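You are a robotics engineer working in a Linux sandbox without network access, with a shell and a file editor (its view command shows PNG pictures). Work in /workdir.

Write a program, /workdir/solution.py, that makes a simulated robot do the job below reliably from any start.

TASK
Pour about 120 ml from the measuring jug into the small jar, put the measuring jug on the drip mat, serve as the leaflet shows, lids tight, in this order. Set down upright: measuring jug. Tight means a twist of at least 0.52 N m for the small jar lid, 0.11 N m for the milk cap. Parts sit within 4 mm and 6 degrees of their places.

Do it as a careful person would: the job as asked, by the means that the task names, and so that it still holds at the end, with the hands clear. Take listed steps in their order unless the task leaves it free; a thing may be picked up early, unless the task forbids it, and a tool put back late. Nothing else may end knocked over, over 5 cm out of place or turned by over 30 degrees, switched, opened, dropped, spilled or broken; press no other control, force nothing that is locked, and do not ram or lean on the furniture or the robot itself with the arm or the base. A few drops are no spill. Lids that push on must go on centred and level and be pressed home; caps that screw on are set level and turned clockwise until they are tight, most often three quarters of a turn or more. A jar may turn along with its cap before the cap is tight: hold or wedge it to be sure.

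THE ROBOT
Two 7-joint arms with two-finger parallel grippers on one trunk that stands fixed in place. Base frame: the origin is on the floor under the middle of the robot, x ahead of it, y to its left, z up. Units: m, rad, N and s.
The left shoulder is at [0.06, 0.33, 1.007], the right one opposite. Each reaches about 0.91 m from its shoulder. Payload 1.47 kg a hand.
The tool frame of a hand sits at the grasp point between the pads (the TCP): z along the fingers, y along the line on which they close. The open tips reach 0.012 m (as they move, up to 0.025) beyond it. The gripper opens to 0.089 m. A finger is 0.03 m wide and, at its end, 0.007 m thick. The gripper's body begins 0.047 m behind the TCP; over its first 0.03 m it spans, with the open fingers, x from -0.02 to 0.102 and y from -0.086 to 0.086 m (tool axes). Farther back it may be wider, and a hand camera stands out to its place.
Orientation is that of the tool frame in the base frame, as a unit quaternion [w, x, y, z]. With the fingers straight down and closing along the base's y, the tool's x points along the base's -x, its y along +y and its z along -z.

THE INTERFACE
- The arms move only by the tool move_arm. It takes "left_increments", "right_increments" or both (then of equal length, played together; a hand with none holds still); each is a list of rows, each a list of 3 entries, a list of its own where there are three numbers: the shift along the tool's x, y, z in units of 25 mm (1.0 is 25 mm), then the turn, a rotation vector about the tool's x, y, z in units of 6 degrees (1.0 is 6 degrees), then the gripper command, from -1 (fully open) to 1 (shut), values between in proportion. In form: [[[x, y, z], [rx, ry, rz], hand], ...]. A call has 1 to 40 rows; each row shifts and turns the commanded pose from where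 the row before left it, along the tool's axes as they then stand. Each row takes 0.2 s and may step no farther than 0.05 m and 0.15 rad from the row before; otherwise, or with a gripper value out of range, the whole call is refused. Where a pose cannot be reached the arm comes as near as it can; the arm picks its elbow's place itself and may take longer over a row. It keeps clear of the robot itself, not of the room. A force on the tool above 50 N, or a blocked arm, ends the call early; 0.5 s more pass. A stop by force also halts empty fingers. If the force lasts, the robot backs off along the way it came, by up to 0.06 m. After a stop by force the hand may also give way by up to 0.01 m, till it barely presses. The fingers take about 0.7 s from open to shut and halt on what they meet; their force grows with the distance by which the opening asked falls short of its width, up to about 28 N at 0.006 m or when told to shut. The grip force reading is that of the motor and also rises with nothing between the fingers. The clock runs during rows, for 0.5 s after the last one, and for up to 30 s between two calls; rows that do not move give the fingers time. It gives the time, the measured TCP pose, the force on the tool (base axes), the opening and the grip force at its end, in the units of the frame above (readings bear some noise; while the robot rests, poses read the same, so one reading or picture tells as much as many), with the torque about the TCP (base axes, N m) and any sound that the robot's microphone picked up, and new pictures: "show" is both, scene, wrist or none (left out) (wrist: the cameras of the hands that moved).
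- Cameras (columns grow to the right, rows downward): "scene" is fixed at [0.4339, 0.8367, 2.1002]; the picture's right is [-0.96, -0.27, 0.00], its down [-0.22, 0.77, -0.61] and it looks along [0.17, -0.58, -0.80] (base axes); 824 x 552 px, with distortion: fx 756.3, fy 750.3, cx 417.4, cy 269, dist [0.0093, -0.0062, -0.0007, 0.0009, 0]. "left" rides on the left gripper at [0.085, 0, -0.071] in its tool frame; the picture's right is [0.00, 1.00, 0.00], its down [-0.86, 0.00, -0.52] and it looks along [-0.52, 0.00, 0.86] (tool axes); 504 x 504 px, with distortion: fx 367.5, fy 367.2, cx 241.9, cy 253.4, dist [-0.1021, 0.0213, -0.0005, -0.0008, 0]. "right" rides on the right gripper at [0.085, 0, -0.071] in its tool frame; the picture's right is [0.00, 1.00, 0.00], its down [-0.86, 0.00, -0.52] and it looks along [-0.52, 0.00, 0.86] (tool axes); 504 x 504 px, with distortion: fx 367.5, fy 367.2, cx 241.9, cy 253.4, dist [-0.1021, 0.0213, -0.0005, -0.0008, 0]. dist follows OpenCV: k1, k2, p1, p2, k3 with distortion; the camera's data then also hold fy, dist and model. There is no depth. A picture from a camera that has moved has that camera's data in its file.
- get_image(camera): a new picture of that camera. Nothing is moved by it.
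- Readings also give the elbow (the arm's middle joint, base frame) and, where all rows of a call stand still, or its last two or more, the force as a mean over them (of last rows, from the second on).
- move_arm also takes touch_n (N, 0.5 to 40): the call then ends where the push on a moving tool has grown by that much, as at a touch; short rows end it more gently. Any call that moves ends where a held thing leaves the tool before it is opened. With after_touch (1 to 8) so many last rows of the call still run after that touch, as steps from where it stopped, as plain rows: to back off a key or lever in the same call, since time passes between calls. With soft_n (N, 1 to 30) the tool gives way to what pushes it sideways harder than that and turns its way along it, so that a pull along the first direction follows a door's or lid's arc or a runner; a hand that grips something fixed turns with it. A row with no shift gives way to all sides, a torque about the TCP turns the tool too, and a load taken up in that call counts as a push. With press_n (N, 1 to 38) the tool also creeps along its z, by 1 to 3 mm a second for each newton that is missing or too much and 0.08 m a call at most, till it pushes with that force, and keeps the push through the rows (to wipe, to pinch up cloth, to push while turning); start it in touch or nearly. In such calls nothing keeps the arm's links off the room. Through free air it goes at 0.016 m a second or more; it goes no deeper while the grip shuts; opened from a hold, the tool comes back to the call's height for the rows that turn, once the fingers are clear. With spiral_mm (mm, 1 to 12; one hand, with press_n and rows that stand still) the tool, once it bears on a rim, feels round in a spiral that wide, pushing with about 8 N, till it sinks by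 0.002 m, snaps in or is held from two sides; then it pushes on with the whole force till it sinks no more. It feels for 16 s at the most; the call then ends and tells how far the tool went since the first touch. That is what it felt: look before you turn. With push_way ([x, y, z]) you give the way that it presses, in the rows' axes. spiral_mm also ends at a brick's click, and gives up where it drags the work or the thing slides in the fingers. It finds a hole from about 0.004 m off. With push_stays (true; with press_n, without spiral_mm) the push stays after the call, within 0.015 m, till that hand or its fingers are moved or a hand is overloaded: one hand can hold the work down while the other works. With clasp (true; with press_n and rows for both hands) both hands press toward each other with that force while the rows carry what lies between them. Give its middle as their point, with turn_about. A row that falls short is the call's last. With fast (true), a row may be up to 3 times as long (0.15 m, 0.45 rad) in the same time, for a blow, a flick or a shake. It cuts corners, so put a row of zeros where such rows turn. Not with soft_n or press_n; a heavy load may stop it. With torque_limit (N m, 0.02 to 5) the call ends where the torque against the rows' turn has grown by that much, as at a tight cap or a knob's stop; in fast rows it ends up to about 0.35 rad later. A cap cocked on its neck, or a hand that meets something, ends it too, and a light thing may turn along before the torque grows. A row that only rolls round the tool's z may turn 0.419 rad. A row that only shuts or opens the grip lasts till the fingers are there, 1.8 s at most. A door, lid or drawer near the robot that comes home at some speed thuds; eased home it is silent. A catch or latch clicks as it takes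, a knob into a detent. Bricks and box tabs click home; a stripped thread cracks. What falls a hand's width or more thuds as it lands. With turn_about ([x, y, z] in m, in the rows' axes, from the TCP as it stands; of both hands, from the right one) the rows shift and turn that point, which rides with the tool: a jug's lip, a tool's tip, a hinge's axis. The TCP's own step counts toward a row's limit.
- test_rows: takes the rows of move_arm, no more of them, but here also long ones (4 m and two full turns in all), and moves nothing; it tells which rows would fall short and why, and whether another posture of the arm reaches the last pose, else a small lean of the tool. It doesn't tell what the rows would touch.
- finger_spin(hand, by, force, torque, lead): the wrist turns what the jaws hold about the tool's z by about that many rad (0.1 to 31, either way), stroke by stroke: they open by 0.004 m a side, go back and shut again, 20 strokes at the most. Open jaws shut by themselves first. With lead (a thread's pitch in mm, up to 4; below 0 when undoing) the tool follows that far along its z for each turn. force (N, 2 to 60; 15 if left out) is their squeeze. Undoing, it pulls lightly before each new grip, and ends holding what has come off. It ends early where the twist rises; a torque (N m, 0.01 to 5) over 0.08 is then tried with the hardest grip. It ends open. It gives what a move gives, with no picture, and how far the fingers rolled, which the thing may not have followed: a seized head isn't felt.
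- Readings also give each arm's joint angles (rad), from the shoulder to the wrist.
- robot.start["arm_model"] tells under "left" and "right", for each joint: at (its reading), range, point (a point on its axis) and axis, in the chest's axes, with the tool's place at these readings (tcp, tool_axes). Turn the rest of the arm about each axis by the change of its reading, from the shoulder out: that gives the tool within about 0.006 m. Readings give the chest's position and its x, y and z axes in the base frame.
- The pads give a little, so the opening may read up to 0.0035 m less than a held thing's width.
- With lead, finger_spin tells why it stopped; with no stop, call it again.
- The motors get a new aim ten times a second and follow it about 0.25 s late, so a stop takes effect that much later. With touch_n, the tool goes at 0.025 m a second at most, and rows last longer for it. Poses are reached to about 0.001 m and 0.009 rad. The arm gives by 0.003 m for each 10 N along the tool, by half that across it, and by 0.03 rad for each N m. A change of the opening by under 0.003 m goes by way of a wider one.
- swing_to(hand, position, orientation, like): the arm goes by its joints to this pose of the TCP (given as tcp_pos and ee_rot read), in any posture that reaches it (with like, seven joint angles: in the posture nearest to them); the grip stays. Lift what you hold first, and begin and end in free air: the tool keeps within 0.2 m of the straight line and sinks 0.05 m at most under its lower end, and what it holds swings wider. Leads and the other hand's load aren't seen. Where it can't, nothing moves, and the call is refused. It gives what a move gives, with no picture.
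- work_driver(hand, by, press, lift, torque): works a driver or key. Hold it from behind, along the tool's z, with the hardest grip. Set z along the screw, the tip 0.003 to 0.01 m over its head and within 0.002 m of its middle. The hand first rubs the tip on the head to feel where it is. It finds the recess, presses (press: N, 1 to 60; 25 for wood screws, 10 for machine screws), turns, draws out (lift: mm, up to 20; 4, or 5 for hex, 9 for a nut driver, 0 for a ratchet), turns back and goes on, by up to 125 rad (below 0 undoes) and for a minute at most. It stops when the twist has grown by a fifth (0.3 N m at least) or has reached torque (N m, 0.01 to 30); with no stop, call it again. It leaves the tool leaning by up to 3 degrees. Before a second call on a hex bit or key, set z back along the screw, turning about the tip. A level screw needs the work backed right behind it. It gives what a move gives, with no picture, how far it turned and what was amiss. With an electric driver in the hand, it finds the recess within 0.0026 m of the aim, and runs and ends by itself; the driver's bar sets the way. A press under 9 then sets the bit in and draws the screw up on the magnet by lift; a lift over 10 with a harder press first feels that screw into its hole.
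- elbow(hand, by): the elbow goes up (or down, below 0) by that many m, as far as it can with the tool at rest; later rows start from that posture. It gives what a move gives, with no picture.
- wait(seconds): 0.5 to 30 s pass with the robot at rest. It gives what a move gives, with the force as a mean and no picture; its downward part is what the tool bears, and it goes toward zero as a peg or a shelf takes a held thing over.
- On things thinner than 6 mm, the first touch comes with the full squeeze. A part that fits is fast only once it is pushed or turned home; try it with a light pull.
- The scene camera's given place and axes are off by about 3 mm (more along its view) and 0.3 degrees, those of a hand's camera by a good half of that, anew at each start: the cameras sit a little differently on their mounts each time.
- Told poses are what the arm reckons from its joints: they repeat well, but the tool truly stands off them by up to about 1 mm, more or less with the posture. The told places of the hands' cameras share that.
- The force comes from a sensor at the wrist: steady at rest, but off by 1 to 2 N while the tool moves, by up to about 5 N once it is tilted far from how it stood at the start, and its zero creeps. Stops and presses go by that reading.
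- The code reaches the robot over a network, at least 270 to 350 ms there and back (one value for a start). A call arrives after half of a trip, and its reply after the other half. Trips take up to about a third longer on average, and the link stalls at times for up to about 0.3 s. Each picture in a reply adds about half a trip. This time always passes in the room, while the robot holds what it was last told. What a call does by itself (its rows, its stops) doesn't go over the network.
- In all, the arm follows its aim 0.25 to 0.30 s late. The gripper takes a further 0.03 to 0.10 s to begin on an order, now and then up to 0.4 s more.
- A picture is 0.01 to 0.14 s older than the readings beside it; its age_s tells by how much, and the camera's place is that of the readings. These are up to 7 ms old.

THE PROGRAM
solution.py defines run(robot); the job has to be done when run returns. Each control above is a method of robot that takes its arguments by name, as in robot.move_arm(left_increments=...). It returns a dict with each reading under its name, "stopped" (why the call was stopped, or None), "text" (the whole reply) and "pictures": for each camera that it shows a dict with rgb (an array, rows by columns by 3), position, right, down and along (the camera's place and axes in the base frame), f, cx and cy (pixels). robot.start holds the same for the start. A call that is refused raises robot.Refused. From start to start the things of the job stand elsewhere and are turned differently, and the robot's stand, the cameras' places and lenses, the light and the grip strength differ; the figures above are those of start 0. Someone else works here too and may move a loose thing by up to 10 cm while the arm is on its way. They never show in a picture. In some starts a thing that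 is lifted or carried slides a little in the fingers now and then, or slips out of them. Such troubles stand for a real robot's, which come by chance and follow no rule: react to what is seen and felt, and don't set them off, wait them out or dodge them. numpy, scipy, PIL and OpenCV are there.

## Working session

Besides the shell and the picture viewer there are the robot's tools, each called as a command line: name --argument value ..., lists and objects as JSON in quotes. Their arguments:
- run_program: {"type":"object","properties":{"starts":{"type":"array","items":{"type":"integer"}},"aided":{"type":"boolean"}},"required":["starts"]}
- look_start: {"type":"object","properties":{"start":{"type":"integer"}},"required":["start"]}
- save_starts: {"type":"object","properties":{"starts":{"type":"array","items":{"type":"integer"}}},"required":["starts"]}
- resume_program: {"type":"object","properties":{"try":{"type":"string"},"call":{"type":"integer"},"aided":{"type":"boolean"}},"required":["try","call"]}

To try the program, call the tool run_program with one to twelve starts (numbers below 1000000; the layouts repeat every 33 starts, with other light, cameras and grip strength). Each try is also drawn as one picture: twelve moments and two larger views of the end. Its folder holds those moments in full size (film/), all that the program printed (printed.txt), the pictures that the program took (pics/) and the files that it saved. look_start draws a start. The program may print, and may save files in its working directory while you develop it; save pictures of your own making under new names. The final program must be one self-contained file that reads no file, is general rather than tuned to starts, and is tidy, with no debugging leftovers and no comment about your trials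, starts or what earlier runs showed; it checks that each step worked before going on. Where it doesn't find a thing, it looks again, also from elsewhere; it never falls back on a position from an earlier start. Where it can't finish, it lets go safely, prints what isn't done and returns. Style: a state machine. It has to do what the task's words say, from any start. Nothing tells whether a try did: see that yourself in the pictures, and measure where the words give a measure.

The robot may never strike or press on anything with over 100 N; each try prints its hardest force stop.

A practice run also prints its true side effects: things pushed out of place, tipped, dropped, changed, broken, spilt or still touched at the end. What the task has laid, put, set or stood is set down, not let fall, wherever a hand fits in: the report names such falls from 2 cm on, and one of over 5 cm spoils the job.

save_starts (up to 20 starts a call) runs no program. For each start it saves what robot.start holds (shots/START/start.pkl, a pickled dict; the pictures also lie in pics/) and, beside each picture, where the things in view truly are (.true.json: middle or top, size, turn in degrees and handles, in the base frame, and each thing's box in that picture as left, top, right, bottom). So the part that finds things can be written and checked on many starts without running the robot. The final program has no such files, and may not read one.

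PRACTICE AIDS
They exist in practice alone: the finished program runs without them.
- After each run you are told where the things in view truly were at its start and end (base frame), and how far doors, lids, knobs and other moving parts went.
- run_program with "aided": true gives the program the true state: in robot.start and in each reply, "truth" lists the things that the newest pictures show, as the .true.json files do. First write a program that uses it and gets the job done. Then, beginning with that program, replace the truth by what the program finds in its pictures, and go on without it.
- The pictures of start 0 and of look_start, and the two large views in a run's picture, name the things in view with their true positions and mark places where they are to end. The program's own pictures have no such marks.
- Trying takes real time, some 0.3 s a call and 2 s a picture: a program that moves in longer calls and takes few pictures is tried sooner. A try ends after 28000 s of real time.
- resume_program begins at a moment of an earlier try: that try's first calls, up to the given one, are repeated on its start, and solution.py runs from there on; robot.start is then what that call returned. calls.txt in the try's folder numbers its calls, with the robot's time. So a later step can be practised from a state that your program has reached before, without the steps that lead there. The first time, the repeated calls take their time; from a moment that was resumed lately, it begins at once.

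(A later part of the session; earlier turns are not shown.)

run_program --starts '[34,35,36,37,38,39,40,47,52,55,60,61]' --aided true

```text
start 34: the program ran to its end; ended at 51 s after 33 calls; force stops 0; side effects: none; picture: runs/011_start34/film.png
truly, at the start (base frame, m): measuring jug middle [0.734, 0.234, 0.961], turned -81.0 degrees; small jar middle [0.514, -0.263, 0.951], turned 140.0 degrees; drip mat middle [0.54, -0.045, 0.903], turned -90.0 degrees; little milk bottle middle [0.339, 0.392, 0.937], turned -15.0 degrees; syrup vial middle [0.526, 0.443, 0.914], turned -89.0 degrees; steel straw middle [0.452, 0.088, 0.988], turned -91.0 degrees; wooden stirrer middle [0.451, 0.048, 0.983], turned -91.0 degrees; order tag middle [0.454, 0.17, 0.931], turned -91.0 degrees; small jar lid middle [0.526, -0.273, 0.998], turned 140.0 degrees; milk cap middle [0.487, 0.378, 0.915], turned 141.0 degrees; vial cork middle [0.331, 0.328, 0.91], turned -18.0 degrees; pump collar middle [0.36, -0.05, 0.909], turned -84.0 degrees; garnish holder middle [0.455, 0.252, 0.915], turned -91.0 degrees; serving board middle [0.565, 0.18, 0.913], turned -90.0 degrees; waffle heat dial middle [0.582, -0.169, 0.964], turned to 0.0 degrees (shut 0.0, open 210.0)
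truly, at the end (base frame, m): measuring jug middle [0.734, 0.234, 0.961], turned -81.0 degrees; small jar middle [0.514, -0.263, 0.951], turned 140.0 degrees; drip mat middle [0.54, -0.045, 0.903], turned -90.0 degrees; little milk bottle middle [0.339, 0.392, 0.937], turned -15.0 degrees; syrup vial middle [0.526, 0.443, 0.914], turned -89.0 degrees; steel straw middle [0.452, 0.088, 0.988], turned -91.0 degrees; wooden stirrer middle [0.451, 0.048, 0.983], turned -91.0 degrees; order tag middle [0.454, 0.17, 0.931], turned -91.0 degrees; small jar lid middle [0.526, -0.273, 0.998], turned 140.0 degrees; milk cap middle [0.487, 0.378, 0.915], turned 141.0 degrees; vial cork middle [0.331, 0.328, 0.91], turned -18.0 degrees; waffle heat dial middle [0.582, -0.169, 0.964], turned to 0.0 degrees (shut 0.0, open 210.0); waffle iron lid middle [0.761, -0.268, 1.127], turned to -0.0 degrees (shut 0.0, open 86.0); top counter unit drawer middle [0.502, -0.299, 0.779], slid to 0.0 (shut 0.0, open 0.475); pump collar middle [0.36, -0.05, 0.909], turned -84.0 degrees; waffle iron middle [0.792, -0.268, 1.04], turned -90.0 degrees
truly, parts that move: waffle heat dial turns from 0 (shut) to 210 (open) degrees: 0 at the start, 0 to 0 on the way, 0 at the end; blender speed dial turns from 0 (shut) to 120 (open) degrees: 0 at the start, 0 to 0 on the way, 0 at the end; pulse key slides from 0 (shut) to 2 (open) mm: -0 at the start, -0 to -0 on the way, -0 at the end; drive coupling turns from 0 (shut) to 360 (open) degrees: 0 at the start, 0 to 0 on the way, 0 at the end; frothing disc turns from 0 (shut) to 360 (open) degrees: 0 at the start, 0 to 0 on the way, 0 at the end; top counter unit drawer slides from 0 (shut) to 475 (open) mm: 0 at the start, 0 to 0 on the way, 0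 at the end; waffle iron lid turns from 0 (shut) to 86 (open) degrees: -0 at the start, -0 to -0 on the way, -0 at the end

start 35: the program ran to its end; ended at 49 s after 28 calls; force stops 0; side effects: none; picture: runs/011_start35/film.png
truly, at the start (base frame, m): measuring jug middle [0.809, 0.095, 0.961], turned -31.0 degrees; small jar middle [0.468, -0.368, 0.951], turned 87.0 degrees; drip mat middle [0.59, -0.195, 0.903], turned -90.0 degrees; little milk bottle middle [0.508, 0.128, 0.945], turned 72.0 degrees; syrup vial middle [0.474, -0.212, 0.931], turned -53.0 degrees; steel straw middle [0.48, -0.094, 0.988], turned -90.0 degrees; wooden stirrer middle [0.48, -0.134, 0.983], turned -90.0 degrees; order tag middle [0.48, -0.012, 0.931], turned -90.0 degrees; small jar lid middle [0.467, -0.384, 0.998], turned 87.0 degrees; milk cap middle [0.449, 0.401, 0.907], turned -157.0 degrees; vial cork middle [0.422, -0.026, 0.91], turned 122.0 degrees; garnish holder middle [0.48, 0.07, 0.915], turned -90.0 degrees; serving board middle [0.615, 0.03, 0.913], turned -90.0 degrees; pump collar middle [0.41, -0.2, 0.909], turned -84.0 degrees
truly, at the end (base frame, m): measuring jug middle [0.809, 0.095, 0.961], turned -31.0 degrees; small jar middle [0.468, -0.368, 0.951], turned 87.0 degrees; drip mat middle [0.59, -0.195, 0.903], turned -90.0 degrees; little milk bottle middle [0.508, 0.128, 0.945], turned 72.0 degrees; syrup vial middle [0.474, -0.212, 0.931], turned -53.0 degrees; steel straw middle [0.48, -0.094, 0.988], turned -90.0 degrees; wooden stirrer middle [0.48, -0.134, 0.983], turned -90.0 degrees; order tag middle [0.48, -0.012, 0.931], turned -90.0 degrees; small jar lid middle [0.467, -0.384, 0.998], turned 87.0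 degrees; milk cap middle [0.449, 0.401, 0.907], turned -157.0 degrees; vial cork middle [0.422, -0.026, 0.91], turned 122.0 degrees; waffle heat dial middle [0.632, -0.319, 0.964], turned to 0.0 degrees (shut 0.0, open 210.0); pump collar middle [0.41, -0.2, 0.909], turned -84.0 degrees; top counter unit drawer middle [0.552, -0.449, 0.779], slid to 0.0 (shut 0.0, open 0.475); waffle iron lid middle [0.811, -0.418, 1.127], turned to -0.0 degrees (shut 0.0, open 86.0); jar lid middle [0.589, 0.564, 1.026], turned 117.0 degrees
truly, parts that move: blender speed dial turns from 0 (shut) to 120 (open) degrees: 0 at the start, 0 to 0 on the way, 0 at the end; blender hood turns from 0 (shut) to 98 (open) degrees: -0 at the start, -0 to -0 on the way, -0 at the end; pulse key slides from 0 (shut) to 2 (open) mm: -0 at the start, -0 to -0 on the way, -0 at the end; drive coupling turns from 0 (shut) to 360 (open) degrees: 0 at the start, 0 to 0 on the way, 0 at the end; frothing disc turns from 0 (shut) to 360 (open) degrees: 0 at the start, 0 to 0 on the way, 0 at the end; waffle heat dial turns from 0 (shut) to 210 (open) degrees: 0 at the start, 0 to 0 on the way, 0 at the end; waffle iron lid turns from 0 (shut) to 86 (open) degrees: -0 at the start, -0 to -0 on the way, -0 at the end; top counter unit drawer slides from 0 (shut) to 475 (open) mm: 0 at the start, 0 to 0 on the way, 0 at the end

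start 36: the program ran to its end; ended at 61 s after 37 calls; force stops 0; side effects: none; picture: runs/011_start36/film.png
truly, at the start (base frame, m): measuring jug middle [0.912, 0.163, 0.961], turned 59.0 degrees; small jar middle [0.619, -0.336, 0.951], turned -88.0 degrees; drip mat middle [0.644, -0.13, 0.903], turned 169.0 degrees; little milk bottle middle [0.485, 0.264, 0.937], turned 141.0 degrees; syrup vial middle [0.642, 0.286, 0.931], turned -157.0 degrees; steel straw middle [0.58, 0.056, 0.988], turned -90.0 degrees; wooden stirrer middle [0.58, 0.016, 0.983], turned -90.0 degrees; order tag middle [0.58, 0.138, 0.931], turned -90.0 degrees; small jar lid middle [0.618, -0.321, 0.998], turned -88.0 degrees; milk cap middle [0.656, 0.41, 0.907], turned -143.0 degrees; vial cork middle [0.463, 0.11, 0.91], turned -97.0 degrees; pump collar middle [0.51, -0.05, 0.909], turned -84.0 degrees
truly, at the end (base frame, m): measuring jug middle [0.912, 0.163, 0.961], turned 59.0 degrees; small jar middle [0.619, -0.336, 0.951], turned -88.0 degrees; drip mat middle [0.644, -0.13, 0.903], turned 169.0 degrees; little milk bottle middle [0.485, 0.264, 0.937], turned 141.0 degrees; syrup vial middle [0.642, 0.286, 0.931], turned -157.0 degrees; small jar lid middle [0.618, -0.321, 0.998], turned -88.0 degrees; milk cap middle [0.656, 0.41, 0.907], turned -143.0 degrees; waffle heat dial middle [0.732, -0.169, 0.964], turned to 0.0 degrees (shut 0.0, open 210.0); top counter unit drawer middle [0.652, -0.299, 0.779], slid to 0.0 (shut 0.0, open 0.475); pump collar middle [0.51, -0.05, 0.909], turned -84.0 degrees; waffle iron lid middle [0.911, -0.268, 1.127], turned to -0.0 degrees (shut 0.0, open 86.0); waffle iron middle [0.942, -0.268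, 1.04], turned -90.0 degrees
truly, parts that move: blender speed dial turns from 0 (shut) to 120 (open) degrees: 0 at the start, 0 to 0 on the way, 0 at the end; pulse key slides from 0 (shut) to 2 (open) mm: -0 at the start, -0 to -0 on the way, -0 at the end; waffle heat dial turns from 0 (shut) to 210 (open) degrees: 0 at the start, 0 to 0 on the way, 0 at the end; waffle iron lid turns from 0 (shut) to 86 (open) degrees: -0 at the start, -0 to -0 on the way, -0 at the end; top counter unit drawer slides from 0 (shut) to 475 (open) mm: 0 at the start, 0 to 0 on the way, 0 at the end; second counter unit drawer slides from 0 (shut) to 475 (open) mm: 0 at the start, 0 to 0 on the way, 0 at the end

start 37: the program ran to its end; ended at 44 s after 27 calls; force stops 0; side effects: none; picture: runs/011_start37/film.png
truly, at the start (base frame, m): measuring jug middle [0.778, 0.0, 0.961], turned -101.0 degrees; small jar middle [0.531, -0.326, 0.951], turned -134.0 degrees; drip mat middle [0.566, -0.194, 0.903], turned -177.0 degrees; little milk bottle middle [0.375, -0.057, 0.937], turned -49.0 degrees; syrup vial middle [0.502, 0.13, 0.939], turned -73.0 degrees; steel straw middle [0.473, -0.053, 0.988], turned -91.0 degrees; wooden stirrer middle [0.473, -0.093, 0.983], turned -91.0 degrees; order tag middle [0.474, 0.029, 0.931], turned -91.0 degrees; small jar lid middle [0.542, -0.315, 0.998], turned -134.0 degrees; milk cap middle [0.53, 0.409, 0.907], turned 96.0 degrees; vial cork middle [0.372, 0.244, 0.91], turned -58.0 degrees; pump collar middle [0.41, -0.15, 0.909], turned -84.0 degrees; garnish holder middle [0.475, 0.111, 0.915], turned -91.0 degrees; waffle heat dial middle [0.632, -0.269, 0.964], turned to 0.0 degrees (shut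 0.0, open 210.0)
truly, at the end (base frame, m): measuring jug middle [0.778, 0.0, 0.961], turned -101.0 degrees; small jar middle [0.531, -0.326, 0.951], turned -134.0 degrees; drip mat middle [0.566, -0.194, 0.903], turned -177.0 degrees; little milk bottle middle [0.375, -0.057, 0.937], turned -49.0 degrees; syrup vial middle [0.502, 0.13, 0.939], turned -73.0 degrees; steel straw middle [0.473, -0.053, 0.988], turned -91.0 degrees; wooden stirrer middle [0.473, -0.093, 0.983], turned -91.0 degrees; order tag middle [0.474, 0.029, 0.931], turned -91.0 degrees; small jar lid middle [0.542, -0.315, 0.998], turned -134.0 degrees; milk cap middle [0.53, 0.409, 0.907], turned 96.0 degrees; vial cork middle [0.372, 0.244, 0.91], turned -58.0 degrees; waffle heat dial middle [0.632, -0.269, 0.964], turned to 0.0 degrees (shut 0.0, open 210.0); pump collar middle [0.41, -0.15, 0.909], turned -84.0 degrees; top counter unit drawer middle [0.552, -0.399, 0.779], slid to 0.0 (shut 0.0, open 0.475); waffle iron lid middle [0.811, -0.368, 1.127], turned to -0.0 degrees (shut 0.0, open 86.0); waffle iron middle [0.841, -0.368, 1.04], turned -90.0 degrees
truly, parts that move: waffle heat dial turns from 0 (shut) to 210 (open) degrees: 0 at the start, 0 to 0 on the way, 0 at the end; blender speed dial turns from 0 (shut) to 120 (open) degrees: 0 at the start, 0 to 0 on the way, 0 at the end; frothing disc turns from 0 (shut) to 360 (open) degrees: 0 at the start, 0 to 0 on the way, 0 at the end; top counter unit drawer slides from 0 (shut) to 475 (open) mm: 0 at the start, 0 to 0 on the way, 0 at the end; waffle iron lid turns from 0 (shut) to 86 (open) degrees: -0 at the start, -0 to -0 on the way, -0 at the end

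start 38: the program ran to its end; ended at 63 s after 34 calls; force stops 0; side effects: none; picture: runs/011_start38/film.png
truly, at the start (base frame, m): measuring jug middle [0.804, 0.215, 0.961], turned 136.0 degrees; small jar middle [0.417, -0.288, 0.951], turned -53.0 degrees; drip mat middle [0.804, 0.049, 0.903], turned 94.0 degrees; little milk bottle middle [0.379, 0.126, 0.937], turned 178.0 degrees; syrup vial middle [0.528, 0.206, 0.931], turned -90.0 degrees; steel straw middle [0.472, 0.002, 0.988], turned -90.0 degrees; wooden stirrer middle [0.472, -0.038, 0.983], turned -90.0 degrees; order tag middle [0.472, 0.084, 0.931], turned -90.0 degrees; small jar lid middle [0.408, -0.276, 0.998], turned -53.0 degrees; milk cap middle [0.556, 0.396, 0.907], turned 56.0 degrees; vial cork middle [0.538, 0.154, 0.91], turned 11.0 degrees; pump collar middle [0.41, -0.1, 0.909], turned -84.0 degrees; garnish holder middle [0.473, 0.166, 0.915], turned -90.0 degrees; waffle heat dial middle [0.632, -0.219, 0.964], turned to 0.0 degrees (shut 0.0, open 210.0); serving board middle [0.615, 0.13, 0.913], turned -90.0 degrees
truly, at the end (base frame, m): measuring jug middle [0.804, 0.215, 0.961], turned 136.0 degrees; small jar middle [0.417, -0.288, 0.951], turned -53.0 degrees; drip mat middle [0.804, 0.049, 0.903], turned 94.0 degrees; little milk bottle middle [0.379, 0.126, 0.937], turned 178.0 degrees; syrup vial middle [0.528, 0.206, 0.931], turned -90.0 degrees; steel straw middle [0.472, 0.002, 0.988], turned -90.0 degrees; wooden stirrer middle [0.472, -0.038, 0.983], turned -90.0 degrees; order tag middle [0.472, 0.084, 0.931], turned -90.0 degrees; small jar lid middle [0.408, -0.276, 0.998], turned -53.0 degrees; milk cap middle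 [0.556, 0.396, 0.907], turned 56.0 degrees; vial cork middle [0.538, 0.154, 0.91], turned 11.0 degrees; pump collar middle [0.41, -0.1, 0.909], turned -84.0 degrees; waffle heat dial middle [0.632, -0.219, 0.964], turned to 0.0 degrees (shut 0.0, open 210.0); top counter unit drawer middle [0.552, -0.349, 0.779], slid to 0.0 (shut 0.0, open 0.475)
truly, parts that move: waffle heat dial turns from 0 (shut) to 210 (open) degrees: 0 at the start, 0 to 0 on the way, 0 at the end; blender speed dial turns from 0 (shut) to 120 (open) degrees: 0 at the start, 0 to 0 on the way, 0 at the end; blender hood turns from 0 (shut) to 98 (open) degrees: -0 at the start, -0 to -0 on the way, -0 at the end; pulse key slides from 0 (shut) to 2 (open) mm: -0 at the start, -0 to -0 on the way, -0 at the end; drive coupling turns from 0 (shut) to 360 (open) degrees: 0 at the start, 0 to 0 on the way, 0 at the end; waffle iron lid turns from 0 (shut) to 86 (open) degrees: -0 at the start, -0 to -0 on the way, -0 at the end; top counter unit drawer slides from 0 (shut) to 475 (open) mm: 0 at the start, 0 to 0 on the way, 0 at the end

start 39: the program ran to its end; ended at 70 s after 45 calls; force stops 0; side effects: none; picture: runs/011_start39/film.png
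truly, at the start (base frame, m): measuring jug middle [0.823, 0.257, 0.961], turned -67.0 degrees; small jar middle [0.461, -0.141, 0.951], turned 154.0 degrees; drip mat middle [0.632, -0.063, 0.903], turned -86.0 degrees; little milk bottle middle [0.547, 0.493, 0.92], turned 165.0 degrees; syrup vial middle [0.401, 0.178, 0.914], turned 81.0 degrees; steel straw middle [0.453, 0.051, 0.988], turned -99.0 degrees; wooden stirrer middle [0.446, 0.012, 0.983], turned -99.0 degrees; order tag middle [0.466, 0.132, 0.931], turned -99.0 degrees; small jar lid middle [0.475, -0.148, 0.998], turned 154.0 degrees; milk cap middle [0.464, 0.342, 0.913], turned -113.0 degrees; vial cork middle [0.569, 0.071, 0.91], turned 170.0 degrees; garnish holder middle [0.48, 0.213, 0.915], turned -99.0 degrees; pump collar middle [0.46, -0.05, 0.909], turned -84.0 degrees
truly, at the end (base frame, m): measuring jug middle [0.823, 0.257, 0.961], turned -67.0 degrees; small jar middle [0.461, -0.141, 0.951], turned 154.0 degrees; drip mat middle [0.632, -0.063, 0.903], turned -86.0 degrees; little milk bottle middle [0.547, 0.493, 0.92], turned 165.0 degrees; syrup vial middle [0.401, 0.178, 0.914], turned 81.0 degrees; steel straw middle [0.453, 0.051, 0.988], turned -99.0 degrees; wooden stirrer middle [0.446, 0.012, 0.983], turned -99.0 degrees; order tag middle [0.466, 0.132, 0.931], turned -99.0 degrees; small jar lid middle [0.475, -0.148, 0.998], turned 154.0 degrees; milk cap middle [0.464, 0.342, 0.913], turned -113.0 degrees; vial cork middle [0.569, 0.071, 0.91], turned 170.0 degrees; pump collar middle [0.46, -0.05, 0.909], turned -84.0 degrees; waffle heat dial middle [0.682, -0.169, 0.964], turned to 0.0 degrees (shut 0.0, open 210.0); top counter unit drawer middle [0.602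, -0.299, 0.779], slid to 0.0 (shut 0.0, open 0.475); waffle iron lid middle [0.861, -0.268, 1.127], turned to -0.0 degrees (shut 0.0, open 86.0); garnish holder middle [0.48, 0.213, 0.915], turned -99.0 degrees
truly, parts that move: blender speed dial turns from 0 (shut) to 120 (open) degrees: 0 at the start, 0 to 0 on the way, 0 at the end; pulse key slides from 0 (shut) to 2 (open) mm: -0 at the start, -0 to -0 on the way, -0 at the end; drive coupling turns from 0 (shut) to 360 (open) degrees: 0 at the start, 0 to 0 on the way, 0 at the end; frothing disc turns from 0 (shut) to 360 (open) degrees: 0 at the start, 0 to 0 on the way, 0 at the end; waffle heat dial turns from 0 (shut) to 210 (open) degrees: 0 at the start, 0 to 0 on the way, 0 at the end; waffle iron lid turns from 0 (shut) to 86 (open) degrees: -0 at the start, -0 to -0 on the way, -0 at the end; top counter unit drawer slides from 0 (shut) to 475 (open) mm: 0 at the start, 0 to 0 on the way, 0 at the end

start 40: the program ran to its end; ended at 45 s after 27 calls; force stops 0; side effects: none; picture: runs/011_start40/film.png
truly, at the start (base frame, m): measuring jug middle [0.632, 0.32, 0.961], turned -53.0 degrees; small jar middle [0.457, -0.282, 0.951], turned 13.0 degrees; drip mat middle [0.814, -0.042, 0.903], turned -31.0 degrees; little milk bottle middle [0.48, 0.389, 0.937], turned -47.0 degrees; syrup vial middle [0.421, -0.063, 0.931], turned -48.0 degrees; steel straw middle [0.496, -0.074, 0.988], turned -89.0 degrees; wooden stirrer middle [0.497, -0.114, 0.983], turned -89.0 degrees; order tag middle [0.495, 0.008, 0.931], turned -89.0 degrees; small jar lid middle [0.442, -0.286, 0.998], turned 13.0 degrees; milk cap middle [0.4, 0.019, 0.907], turned 153.0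 degrees; vial cork middle [0.422, 0.182, 0.91], turned -161.0 degrees; garnish holder middle [0.493, 0.09, 0.915], turned -89.0 degrees; pump collar middle [0.41, -0.15, 0.909], turned -84.0 degrees
truly, at the end (base frame, m): measuring jug middle [0.632, 0.32, 0.961], turned -53.0 degrees; small jar middle [0.457, -0.282, 0.951], turned 13.0 degrees; drip mat middle [0.814, -0.042, 0.903], turned -31.0 degrees; little milk bottle middle [0.48, 0.389, 0.937], turned -47.0 degrees; syrup vial middle [0.421, -0.063, 0.931], turned -48.0 degrees; steel straw middle [0.496, -0.074, 0.988], turned -89.0 degrees; wooden stirrer middle [0.497, -0.114, 0.983], turned -89.0 degrees; order tag middle [0.495, 0.008, 0.931], turned -89.0 degrees; small jar lid middle [0.442, -0.286, 0.998], turned 13.0 degrees; milk cap middle [0.4, 0.019, 0.907], turned 153.0 degrees; vial cork middle [0.422, 0.182, 0.91], turned -161.0 degrees; pump collar middle [0.41, -0.15, 0.909], turned -84.0 degrees; waffle heat dial middle [0.632, -0.269, 0.964], turned to 0.0 degrees (shut 0.0, open 210.0); top counter unit drawer middle [0.552, -0.399, 0.779], slid to 0.0 (shut 0.0, open 0.475); waffle iron lid middle [0.811, -0.368, 1.127], turned to -0.0 degrees (shut 0.0, open 86.0); jar lid middle [0.585, 0.628, 1.026], turned 127.0 degrees
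truly, parts that move: blender speed dial turns from 0 (shut) to 120 (open) degrees: 0 at the start, 0 to 0 on the way, 0 at the end; pulse key slides from 0 (shut) to 2 (open) mm: -0 at the start, -0 to -0 on the way, -0 at the end; drive coupling turns from 0 (shut) to 360 (open) degrees: 0 at the start, 0 to 0 on the way, 0 at the end; frothing disc turns from 0 (shut) to 360 (open) degrees: 0 at the start, 0 to 0 on the way, 0 at the end; waffle heat dial turns from 0 (shut) to 210 (open) degrees: 0 at the start, 0 to 0 on the way, 0 at the end; waffle iron lid turns from 0 (shut) to 86 (open) degrees: -0 at the start, -0 to -0 on the way, -0 at the end; top counter unit drawer slides from 0 (shut) to 475 (open) mm: 0 at the start, 0 to 0 on the way, 0 at the end

start 47: the program ran to its end; ended at 55 s after 34 calls; force stops 0; side effects: none; picture: runs/011_start47/film.png
truly, at the start (base frame, m): measuring jug middle [0.913, 0.173, 0.961], turned 74.0 degrees; small jar middle [0.566, -0.253, 0.951], turned 114.0 degrees; drip mat middle [0.69, -0.045, 0.903], turned -90.0 degrees; little milk bottle middle [0.621, 0.524, 0.937], turned 23.0 degrees; syrup vial middle [0.512, 0.173, 0.914], turned -90.0 degrees; steel straw middle [0.58, 0.056, 0.988], turned -90.0 degrees; wooden stirrer middle [0.58, 0.016, 0.983], turned -90.0 degrees; order tag middle [0.58, 0.138, 0.931], turned -90.0 degrees; small jar lid middle [0.572, -0.267, 0.998], turned 114.0 degrees; milk cap middle [0.497, 0.246, 0.907], turned 21.0 degrees; vial cork middle [0.5, 0.399, 0.91], turned -81.0 degrees; pump collar middle [0.51, -0.05, 0.909], turned -84.0 degrees
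truly, at the end (base frame, m): measuring jug middle [0.913, 0.173, 0.961], turned 74.0 degrees; small jar middle [0.566, -0.253, 0.951], turned 114.0 degrees; drip mat middle [0.69, -0.045, 0.903], turned -90.0 degrees; little milk bottle middle [0.621, 0.524, 0.937], turned 23.0 degrees; syrup vial middle [0.512, 0.173, 0.914], turned -90.0 degrees; steel straw middle [0.58, 0.056, 0.988], turned -90.0 degrees; wooden stirrer middle [0.58, 0.016, 0.983], turned -90.0 degrees; order tag middle [0.58, 0.138, 0.931], turned -90.0 degrees; small jar lid middle [0.572, -0.267, 0.998], turned 114.0 degrees; milk cap middle [0.497, 0.246, 0.907], turned 21.0 degrees; vial cork middle [0.5, 0.399, 0.91], turned -81.0 degrees; waffle heat dial middle [0.732, -0.169, 0.964], turned to 0.0 degrees (shut 0.0, open 210.0); pump collar middle [0.51, -0.05, 0.909], turned -84.0 degrees; top counter unit drawer middle [0.652, -0.299, 0.779], slid to 0.0 (shut 0.0, open 0.475); waffle iron lid middle [0.911, -0.268, 1.127], turned to -0.0 degrees (shut 0.0, open 86.0)
truly, parts that move: blender speed dial turns from 0 (shut) to 120 (open) degrees: 0 at the start, 0 to 0 on the way, 0 at the end; pulse key slides from 0 (shut) to 2 (open) mm: -0 at the start, -0 to -0 on the way, -0 at the end; frothing disc turns from 0 (shut) to 360 (open) degrees: 0 at the start, 0 to 0 on the way, 0 at the end; blender hood turns from 0 (shut) to 98 (open) degrees: -0 at the start, -0 to -0 on the way, -0 at the end; waffle heat dial turns from 0 (shut) to 210 (open) degrees: 0 at the start, 0 to 0 on the way, 0 at the end; waffle iron lid turns from 0 (shut) to 86 (open) degrees: -0 at the start, -0 to -0 on the way, -0 at the end; top counter unit drawer slides from 0 (shut) to 475 (open)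 mm: 0 at the start, 0 to 0 on the way, 0 at the end; second counter unit drawer slides from 0 (shut) to 475 (open) mm: 0 at the start, 0 to 0 on the way, 0 at the end

start 52: the program ran to its end; ended at 67 s after 39 calls; force stops 0; side effects: none; picture: runs/011_start52/film.png
truly, at the start (base frame, m): measuring jug middle [0.802, 0.343, 0.961], turned 94.0 degrees; small jar middle [0.53, -0.207, 0.951], turned 155.0 degrees; drip mat middle [0.795, 0.105, 0.903], turned 146.0 degrees; little milk bottle middle [0.423, 0.294, 0.937], turned 77.0 degrees; syrup vial middle [0.376, 0.353, 0.931], turned 24.0 degrees; steel straw middle [0.504, 0.081, 0.988], turned -88.0 degrees; wooden stirrer middle [0.505, 0.041, 0.983], turned -88.0 degrees; order tag middle [0.5, 0.163, 0.931], turned -88.0 degrees; small jar lid middle [0.545, -0.213, 0.998], turned 155.0 degrees; milk cap middle [0.527, 0.422, 0.914], turned 176.0 degrees; vial cork middle [0.426, 0.156, 0.91], turned 143.0 degrees; pump collar middle [0.41, 0.0, 0.909], turned -84.0 degrees; garnish holder middle [0.497, 0.245, 0.915], turned -88.0 degrees; serving board middle [0.615, 0.23, 0.913], turned -90.0 degrees; waffle heat dial middle [0.632, -0.119, 0.964], turned to 0.0 degrees (shut 0.0, open 210.0)
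truly, at the end (base frame, m): measuring jug middle [0.802, 0.343, 0.961], turned 94.0 degrees; small jar middle [0.53, -0.207, 0.951], turned 155.0 degrees; drip mat middle [0.795, 0.105, 0.903], turned 146.0 degrees; little milk bottle middle [0.423, 0.294, 0.937], turned 77.0 degrees; syrup vial middle [0.376, 0.353, 0.931], turned 24.0 degrees; steel straw middle [0.504, 0.081, 0.988], turned -88.0 degrees; wooden stirrer middle [0.505, 0.041, 0.983], turned -88.0 degrees; order tag middle [0.5, 0.163, 0.931], turned -88.0 degrees; small jar lid middle [0.545, -0.213, 0.998], turned 155.0 degrees; milk cap middle [0.527, 0.422, 0.914], turned 176.0 degrees; vial cork middle [0.426, 0.156, 0.91], turned 143.0 degrees; waffle heat dial middle [0.632, -0.119, 0.964], turned to 0.0 degrees (shut 0.0, open 210.0); top counter unit drawer middle [0.552, -0.249, 0.779], slid to 0.0 (shut 0.0, open 0.475); pump collar middle [0.41, 0.0, 0.909], turned -84.0 degrees; waffle iron lid middle [0.811, -0.218, 1.127], turned to -0.0 degrees (shut 0.0, open 86.0); waffle iron middle [0.841, -0.218, 1.04], turned -90.0 degrees
truly, parts that move: waffle heat dial turns from 0 (shut) to 210 (open) degrees: 0 at the start, 0 to 0 on the way, 0 at the end; blender speed dial turns from 0 (shut) to 120 (open) degrees: 0 at the start, 0 to 0 on the way, 0 at the end; pulse key slides from 0 (shut) to 2 (open) mm: -0 at the start, -0 to -0 on the way, -0 at the end; drive coupling turns from 0 (shut) to 360 (open) degrees: 0 at the start, 0 to 0 on the way, 0 at the end; frothing disc turns from 0 (shut) to 360 (open) degrees: 0 at the start, 0 to 0 on the way, 0 at the end; waffle iron lid turns from 0 (shut) to 86 (open) degrees: -0 at the start, -0 to -0 on the way, -0 at the end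; top counter unit drawer slides from 0 (shut) to 475 (open) mm: 0 at the start, 0 to 0 on the way, 0 at the end

start 55: the program ran to its end; ended at 61 s after 36 calls; force stops 0; side effects: none; picture: runs/011_start55/film.png
truly, at the start (base frame, m): measuring jug middle [0.795, 0.126, 0.961], turned 145.0 degrees; small jar middle [0.519, -0.228, 0.951], turned -103.0 degrees; drip mat middle [0.526, -0.084, 0.903], turned -2.0 degrees; little milk bottle middle [0.391, 0.265, 0.937], turned -42.0 degrees; syrup vial middle [0.541, 0.072, 0.93], turned 45.0 degrees; steel straw middle [0.48, 0.056, 0.988], turned -90.0 degrees; wooden stirrer middle [0.48, 0.016, 0.983], turned -90.0 degrees; order tag middle [0.48, 0.138, 0.931], turned -90.0 degrees; small jar lid middle [0.523, -0.213, 0.998], turned -103.0 degrees; milk cap middle [0.571, 0.429, 0.907], turned -18.0 degrees; vial cork middle [0.526, 0.135, 0.91], turned 159.0 degrees; garnish holder middle [0.48, 0.22, 0.915], turned -90.0 degrees; pump collar middle [0.41, -0.05, 0.909], turned -84.0 degrees; serving board middle [0.615, 0.18, 0.913], turned -90.0 degrees
truly, at the end (base frame, m): measuring jug middle [0.795, 0.126, 0.961], turned 145.0 degrees; small jar middle [0.519, -0.228, 0.951], turned -103.0 degrees; drip mat middle [0.526, -0.084, 0.903], turned -2.0 degrees; little milk bottle middle [0.391, 0.265, 0.937], turned -42.0 degrees; syrup vial middle [0.541, 0.072, 0.93], turned 45.0 degrees; steel straw middle [0.48, 0.056, 0.988], turned -90.0 degrees; wooden stirrer middle [0.48, 0.016, 0.983], turned -90.0 degrees; order tag middle [0.48, 0.138, 0.931], turned -90.0 degrees; small jar lid middle [0.523, -0.213, 0.998], turned -103.0 degrees; milk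 cap middle [0.571, 0.429, 0.907], turned -18.0 degrees; vial cork middle [0.526, 0.135, 0.91], turned 159.0 degrees; waffle heat dial middle [0.632, -0.169, 0.964], turned to 0.0 degrees (shut 0.0, open 210.0); pump collar middle [0.41, -0.05, 0.909], turned -84.0 degrees; top counter unit drawer middle [0.552, -0.299, 0.779], slid to 0.0 (shut 0.0, open 0.475); waffle iron lid middle [0.811, -0.268, 1.127], turned to -0.0 degrees (shut 0.0, open 86.0); waffle iron middle [0.841, -0.268, 1.04], turned -90.0 degrees
truly, parts that move: blender speed dial turns from 0 (shut) to 120 (open) degrees: 0 at the start, 0 to 0 on the way, 0 at the end; pulse key slides from 0 (shut) to 2 (open) mm: -0 at the start, -0 to -0 on the way, -0 at the end; blender hood turns from 0 (shut) to 98 (open) degrees: -0 at the start, -0 to -0 on the way, -0 at the end; drive coupling turns from 0 (shut) to 360 (open) degrees: 0 at the start, 0 to 0 on the way, 0 at the end; waffle heat dial turns from 0 (shut) to 210 (open) degrees: 0 at the start, 0 to 0 on the way, 0 at the end; top counter unit drawer slides from 0 (shut) to 475 (open) mm: 0 at the start, 0 to 0 on the way, 0 at the end; waffle iron lid turns from 0 (shut) to 86 (open) degrees: -0 at the start, -0 to -0 on the way, -0 at the end

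start 60: the program ran to its end; ended at 66 s after 39 calls; force stops 0; side effects: none; picture: runs/011_start60/film.png
truly, at the start (base frame, m): measuring jug middle [0.782, -0.073, 0.961], turned 98.0 degrees; small jar middle [0.461, -0.342, 0.951], turned -150.0 degrees; drip mat middle [0.537, -0.169, 0.903], turned 173.0 degrees; little milk bottle middle [0.475, 0.422, 0.92], turned -180.0 degrees; syrup vial middle [0.413, 0.16, 0.914], turned 88.0 degrees; steel straw middle [0.489, -0.026, 0.988], turned -89.0 degrees; wooden stirrer middle [0.49, -0.066, 0.983], turned -89.0 degrees; order tag middle [0.488, 0.056, 0.931], turned -89.0 degrees; small jar lid middle [0.475, -0.334, 0.998], turned -150.0 degrees; milk cap middle [0.367, 0.349, 0.907], turned -44.0 degrees; vial cork middle [0.517, 0.099, 0.918], turned -83.0 degrees; garnish holder middle [0.487, 0.138, 0.915], turned -89.0 degrees; pump collar middle [0.41, -0.15, 0.909], turned -84.0 degrees
truly, at the end (base frame, m): measuring jug middle [0.782, -0.073, 0.961], turned 98.0 degrees; small jar middle [0.461, -0.342, 0.951], turned -150.0 degrees; drip mat middle [0.537, -0.169, 0.903], turned 173.0 degrees; little milk bottle middle [0.475, 0.422, 0.92], turned -180.0 degrees; syrup vial middle [0.413, 0.16, 0.914], turned 88.0 degrees; steel straw middle [0.489, -0.026, 0.988], turned -89.0 degrees; wooden stirrer middle [0.49, -0.066, 0.983], turned -89.0 degrees; order tag middle [0.488, 0.056, 0.931], turned -89.0 degrees; small jar lid middle [0.475, -0.334, 0.998], turned -150.0 degrees; milk cap middle [0.367, 0.349, 0.907], turned -44.0 degrees; vial cork middle [0.517, 0.099, 0.918], turned -83.0 degrees; waffle heat dial middle [0.632, -0.269, 0.964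], turned to 0.0 degrees (shut 0.0, open 210.0); pump collar middle [0.41, -0.15, 0.909], turned -84.0 degrees; top counter unit drawer middle [0.552, -0.399, 0.779], slid to 0.0 (shut 0.0, open 0.475); waffle iron lid middle [0.811, -0.368, 1.127], turned to -0.0 degrees (shut 0.0, open 86.0); jar lid middle [0.6, 0.676, 1.026], turned 122.0 degrees
truly, parts that move: blender speed dial turns from 0 (shut) to 120 (open) degrees: 0 at the start, 0 to 0 on the way, 0 at the end; drive coupling turns from 0 (shut) to 360 (open) degrees: 0 at the start, 0 to 0 on the way, 0 at the end; frothing disc turns from 0 (shut) to 360 (open) degrees: 0 at the start, 0 to 0 on the way, 0 at the end; waffle heat dial turns from 0 (shut) to 210 (open) degrees: 0 at the start, 0 to 0 on the way, 0 at the end; waffle iron lid turns from 0 (shut) to 86 (open) degrees: -0 at the start, -0 to -0 on the way, -0 at the end; top counter unit drawer slides from 0 (shut) to 475 (open) mm: 0 at the start, 0 to 0 on the way, 0 at the end

start 61: the program ran to its end; ended at 55 s after 33 calls; force stops 0; side effects: none; picture: runs/011_start61/film.png
truly, at the start (base frame, m): measuring jug middle [0.866, -0.005, 0.961], turned 30.0 degrees; small jar middle [0.483, -0.196, 0.951], turned -159.0 degrees; drip mat middle [0.68, -0.094, 0.903], turned -89.0 degrees; little milk bottle middle [0.467, 0.382, 0.92], turned -93.0 degrees; syrup vial middle [0.631, 0.135, 0.931], turned 90.0 degrees; steel straw middle [0.568, 0.003, 0.988], turned -89.0 degrees; wooden stirrer middle [0.568, -0.037, 0.983], turned -89.0 degrees; order tag middle [0.567, 0.085, 0.931], turned -89.0 degrees; small jar lid middle [0.498, -0.191, 0.998], turned -159.0 degrees; milk cap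 middle [0.623, 0.439, 0.907], turned -69.0 degrees; vial cork middle [0.582, 0.26, 0.918], turned -76.0 degrees; pump collar middle [0.51, -0.1, 0.909], turned -84.0 degrees; garnish holder middle [0.566, 0.167, 0.915], turned -89.0 degrees
truly, at the end (base frame, m): measuring jug middle [0.866, -0.005, 0.961], turned 30.0 degrees; small jar middle [0.483, -0.196, 0.951], turned -159.0 degrees; drip mat middle [0.68, -0.094, 0.903], turned -89.0 degrees; little milk bottle middle [0.467, 0.382, 0.92], turned -93.0 degrees; syrup vial middle [0.631, 0.135, 0.931], turned 90.0 degrees; steel straw middle [0.568, 0.003, 0.988], turned -89.0 degrees; wooden stirrer middle [0.568, -0.037, 0.983], turned -89.0 degrees; order tag middle [0.567, 0.085, 0.931], turned -89.0 degrees; small jar lid middle [0.498, -0.191, 0.998], turned -159.0 degrees; milk cap middle [0.623, 0.439, 0.907], turned -69.0 degrees; vial cork middle [0.582, 0.26, 0.918], turned -76.0 degrees; pump collar middle [0.51, -0.1, 0.909], turned -84.0 degrees; waffle heat dial middle [0.732, -0.219, 0.964], turned to 0.0 degrees (shut 0.0, open 210.0); top counter unit drawer middle [0.652, -0.349, 0.779], slid to 0.0 (shut 0.0, open 0.475); garnish holder middle [0.566, 0.167, 0.915], turned -89.0 degrees
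truly, parts that move: blender speed dial turns from 0 (shut) to 120 (open) degrees: 0 at the start, 0 to 0 on the way, 0 at the end; pulse key slides from 0 (shut) to 2 (open) mm: -0 at the start, -0 to -0 on the way, -0 at the end; drive coupling turns from 0 (shut) to 360 (open) degrees: 0 at the start, 0 to 0 on the way, 0 at the end; frothing disc turns from 0 (shut) to 360 (open) degrees: 0 at the start, 0 to 0 on the way, 0 at the end; waffle heat dial turns from 0 (shut) to 210 (open) degrees: 0 at the start, 0 to 0 on the way, 0 at the end; top counter unit drawer slides from 0 (shut) to 475 (open) mm: 0 at the start, 0 to 0 on the way, 0 at the end
```

```bash
cd /workdir; for d in runs/011_*; do echo -n "$(stat -c %y $d/rec/start.pkl | cut -c12-19) $(tail -1 $d/log.txt | cut -c1-10); "; done; grep 'PIC 1 ' runs/011_start34/log.txt; tail -2 runs/011_start34/calls.txt | cut -c1-100; tail -3 runs/011_start34/log.txt | cut -c1-60; ls runs/011_start34/pics | grep png | tr '\n' ' '; grep -h -e REFUSED -e 'no way' runs/011_*/log.txt | head
```

```text
15:56:00 real 111.0; 15:56:02 real 105.7; 15:56:02 real 124.0; 15:55:10 real 74.09; 15:55:08 real 115.3; 15:54:05 real 139.6; 15:55:06 real 76.54; 15:56:01 real 113.8; 15:55:07 real 127.6; 15:54:04 real 114.8; 15:54:05 real 121.0; 15:54:04 real 105.6; PIC 1 left survey/view ['stopped', 'taken']
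32 50.5 s wait
33 50.8 s get_image
#32 50.5 r survey/view/settle n0 [0.472,-0.3271,1.0812] [0.1
PIC 10 right survey/view 
real 111.01769876480103 cpu 3.512917014
000_left.png 000_right.png 000_scene.png 005_left.png 009_left.png 012_left.png 016_left.png 020_left.png 026_right.png 030_right.png 034_right.png 037_right.png 041_right.png 
```

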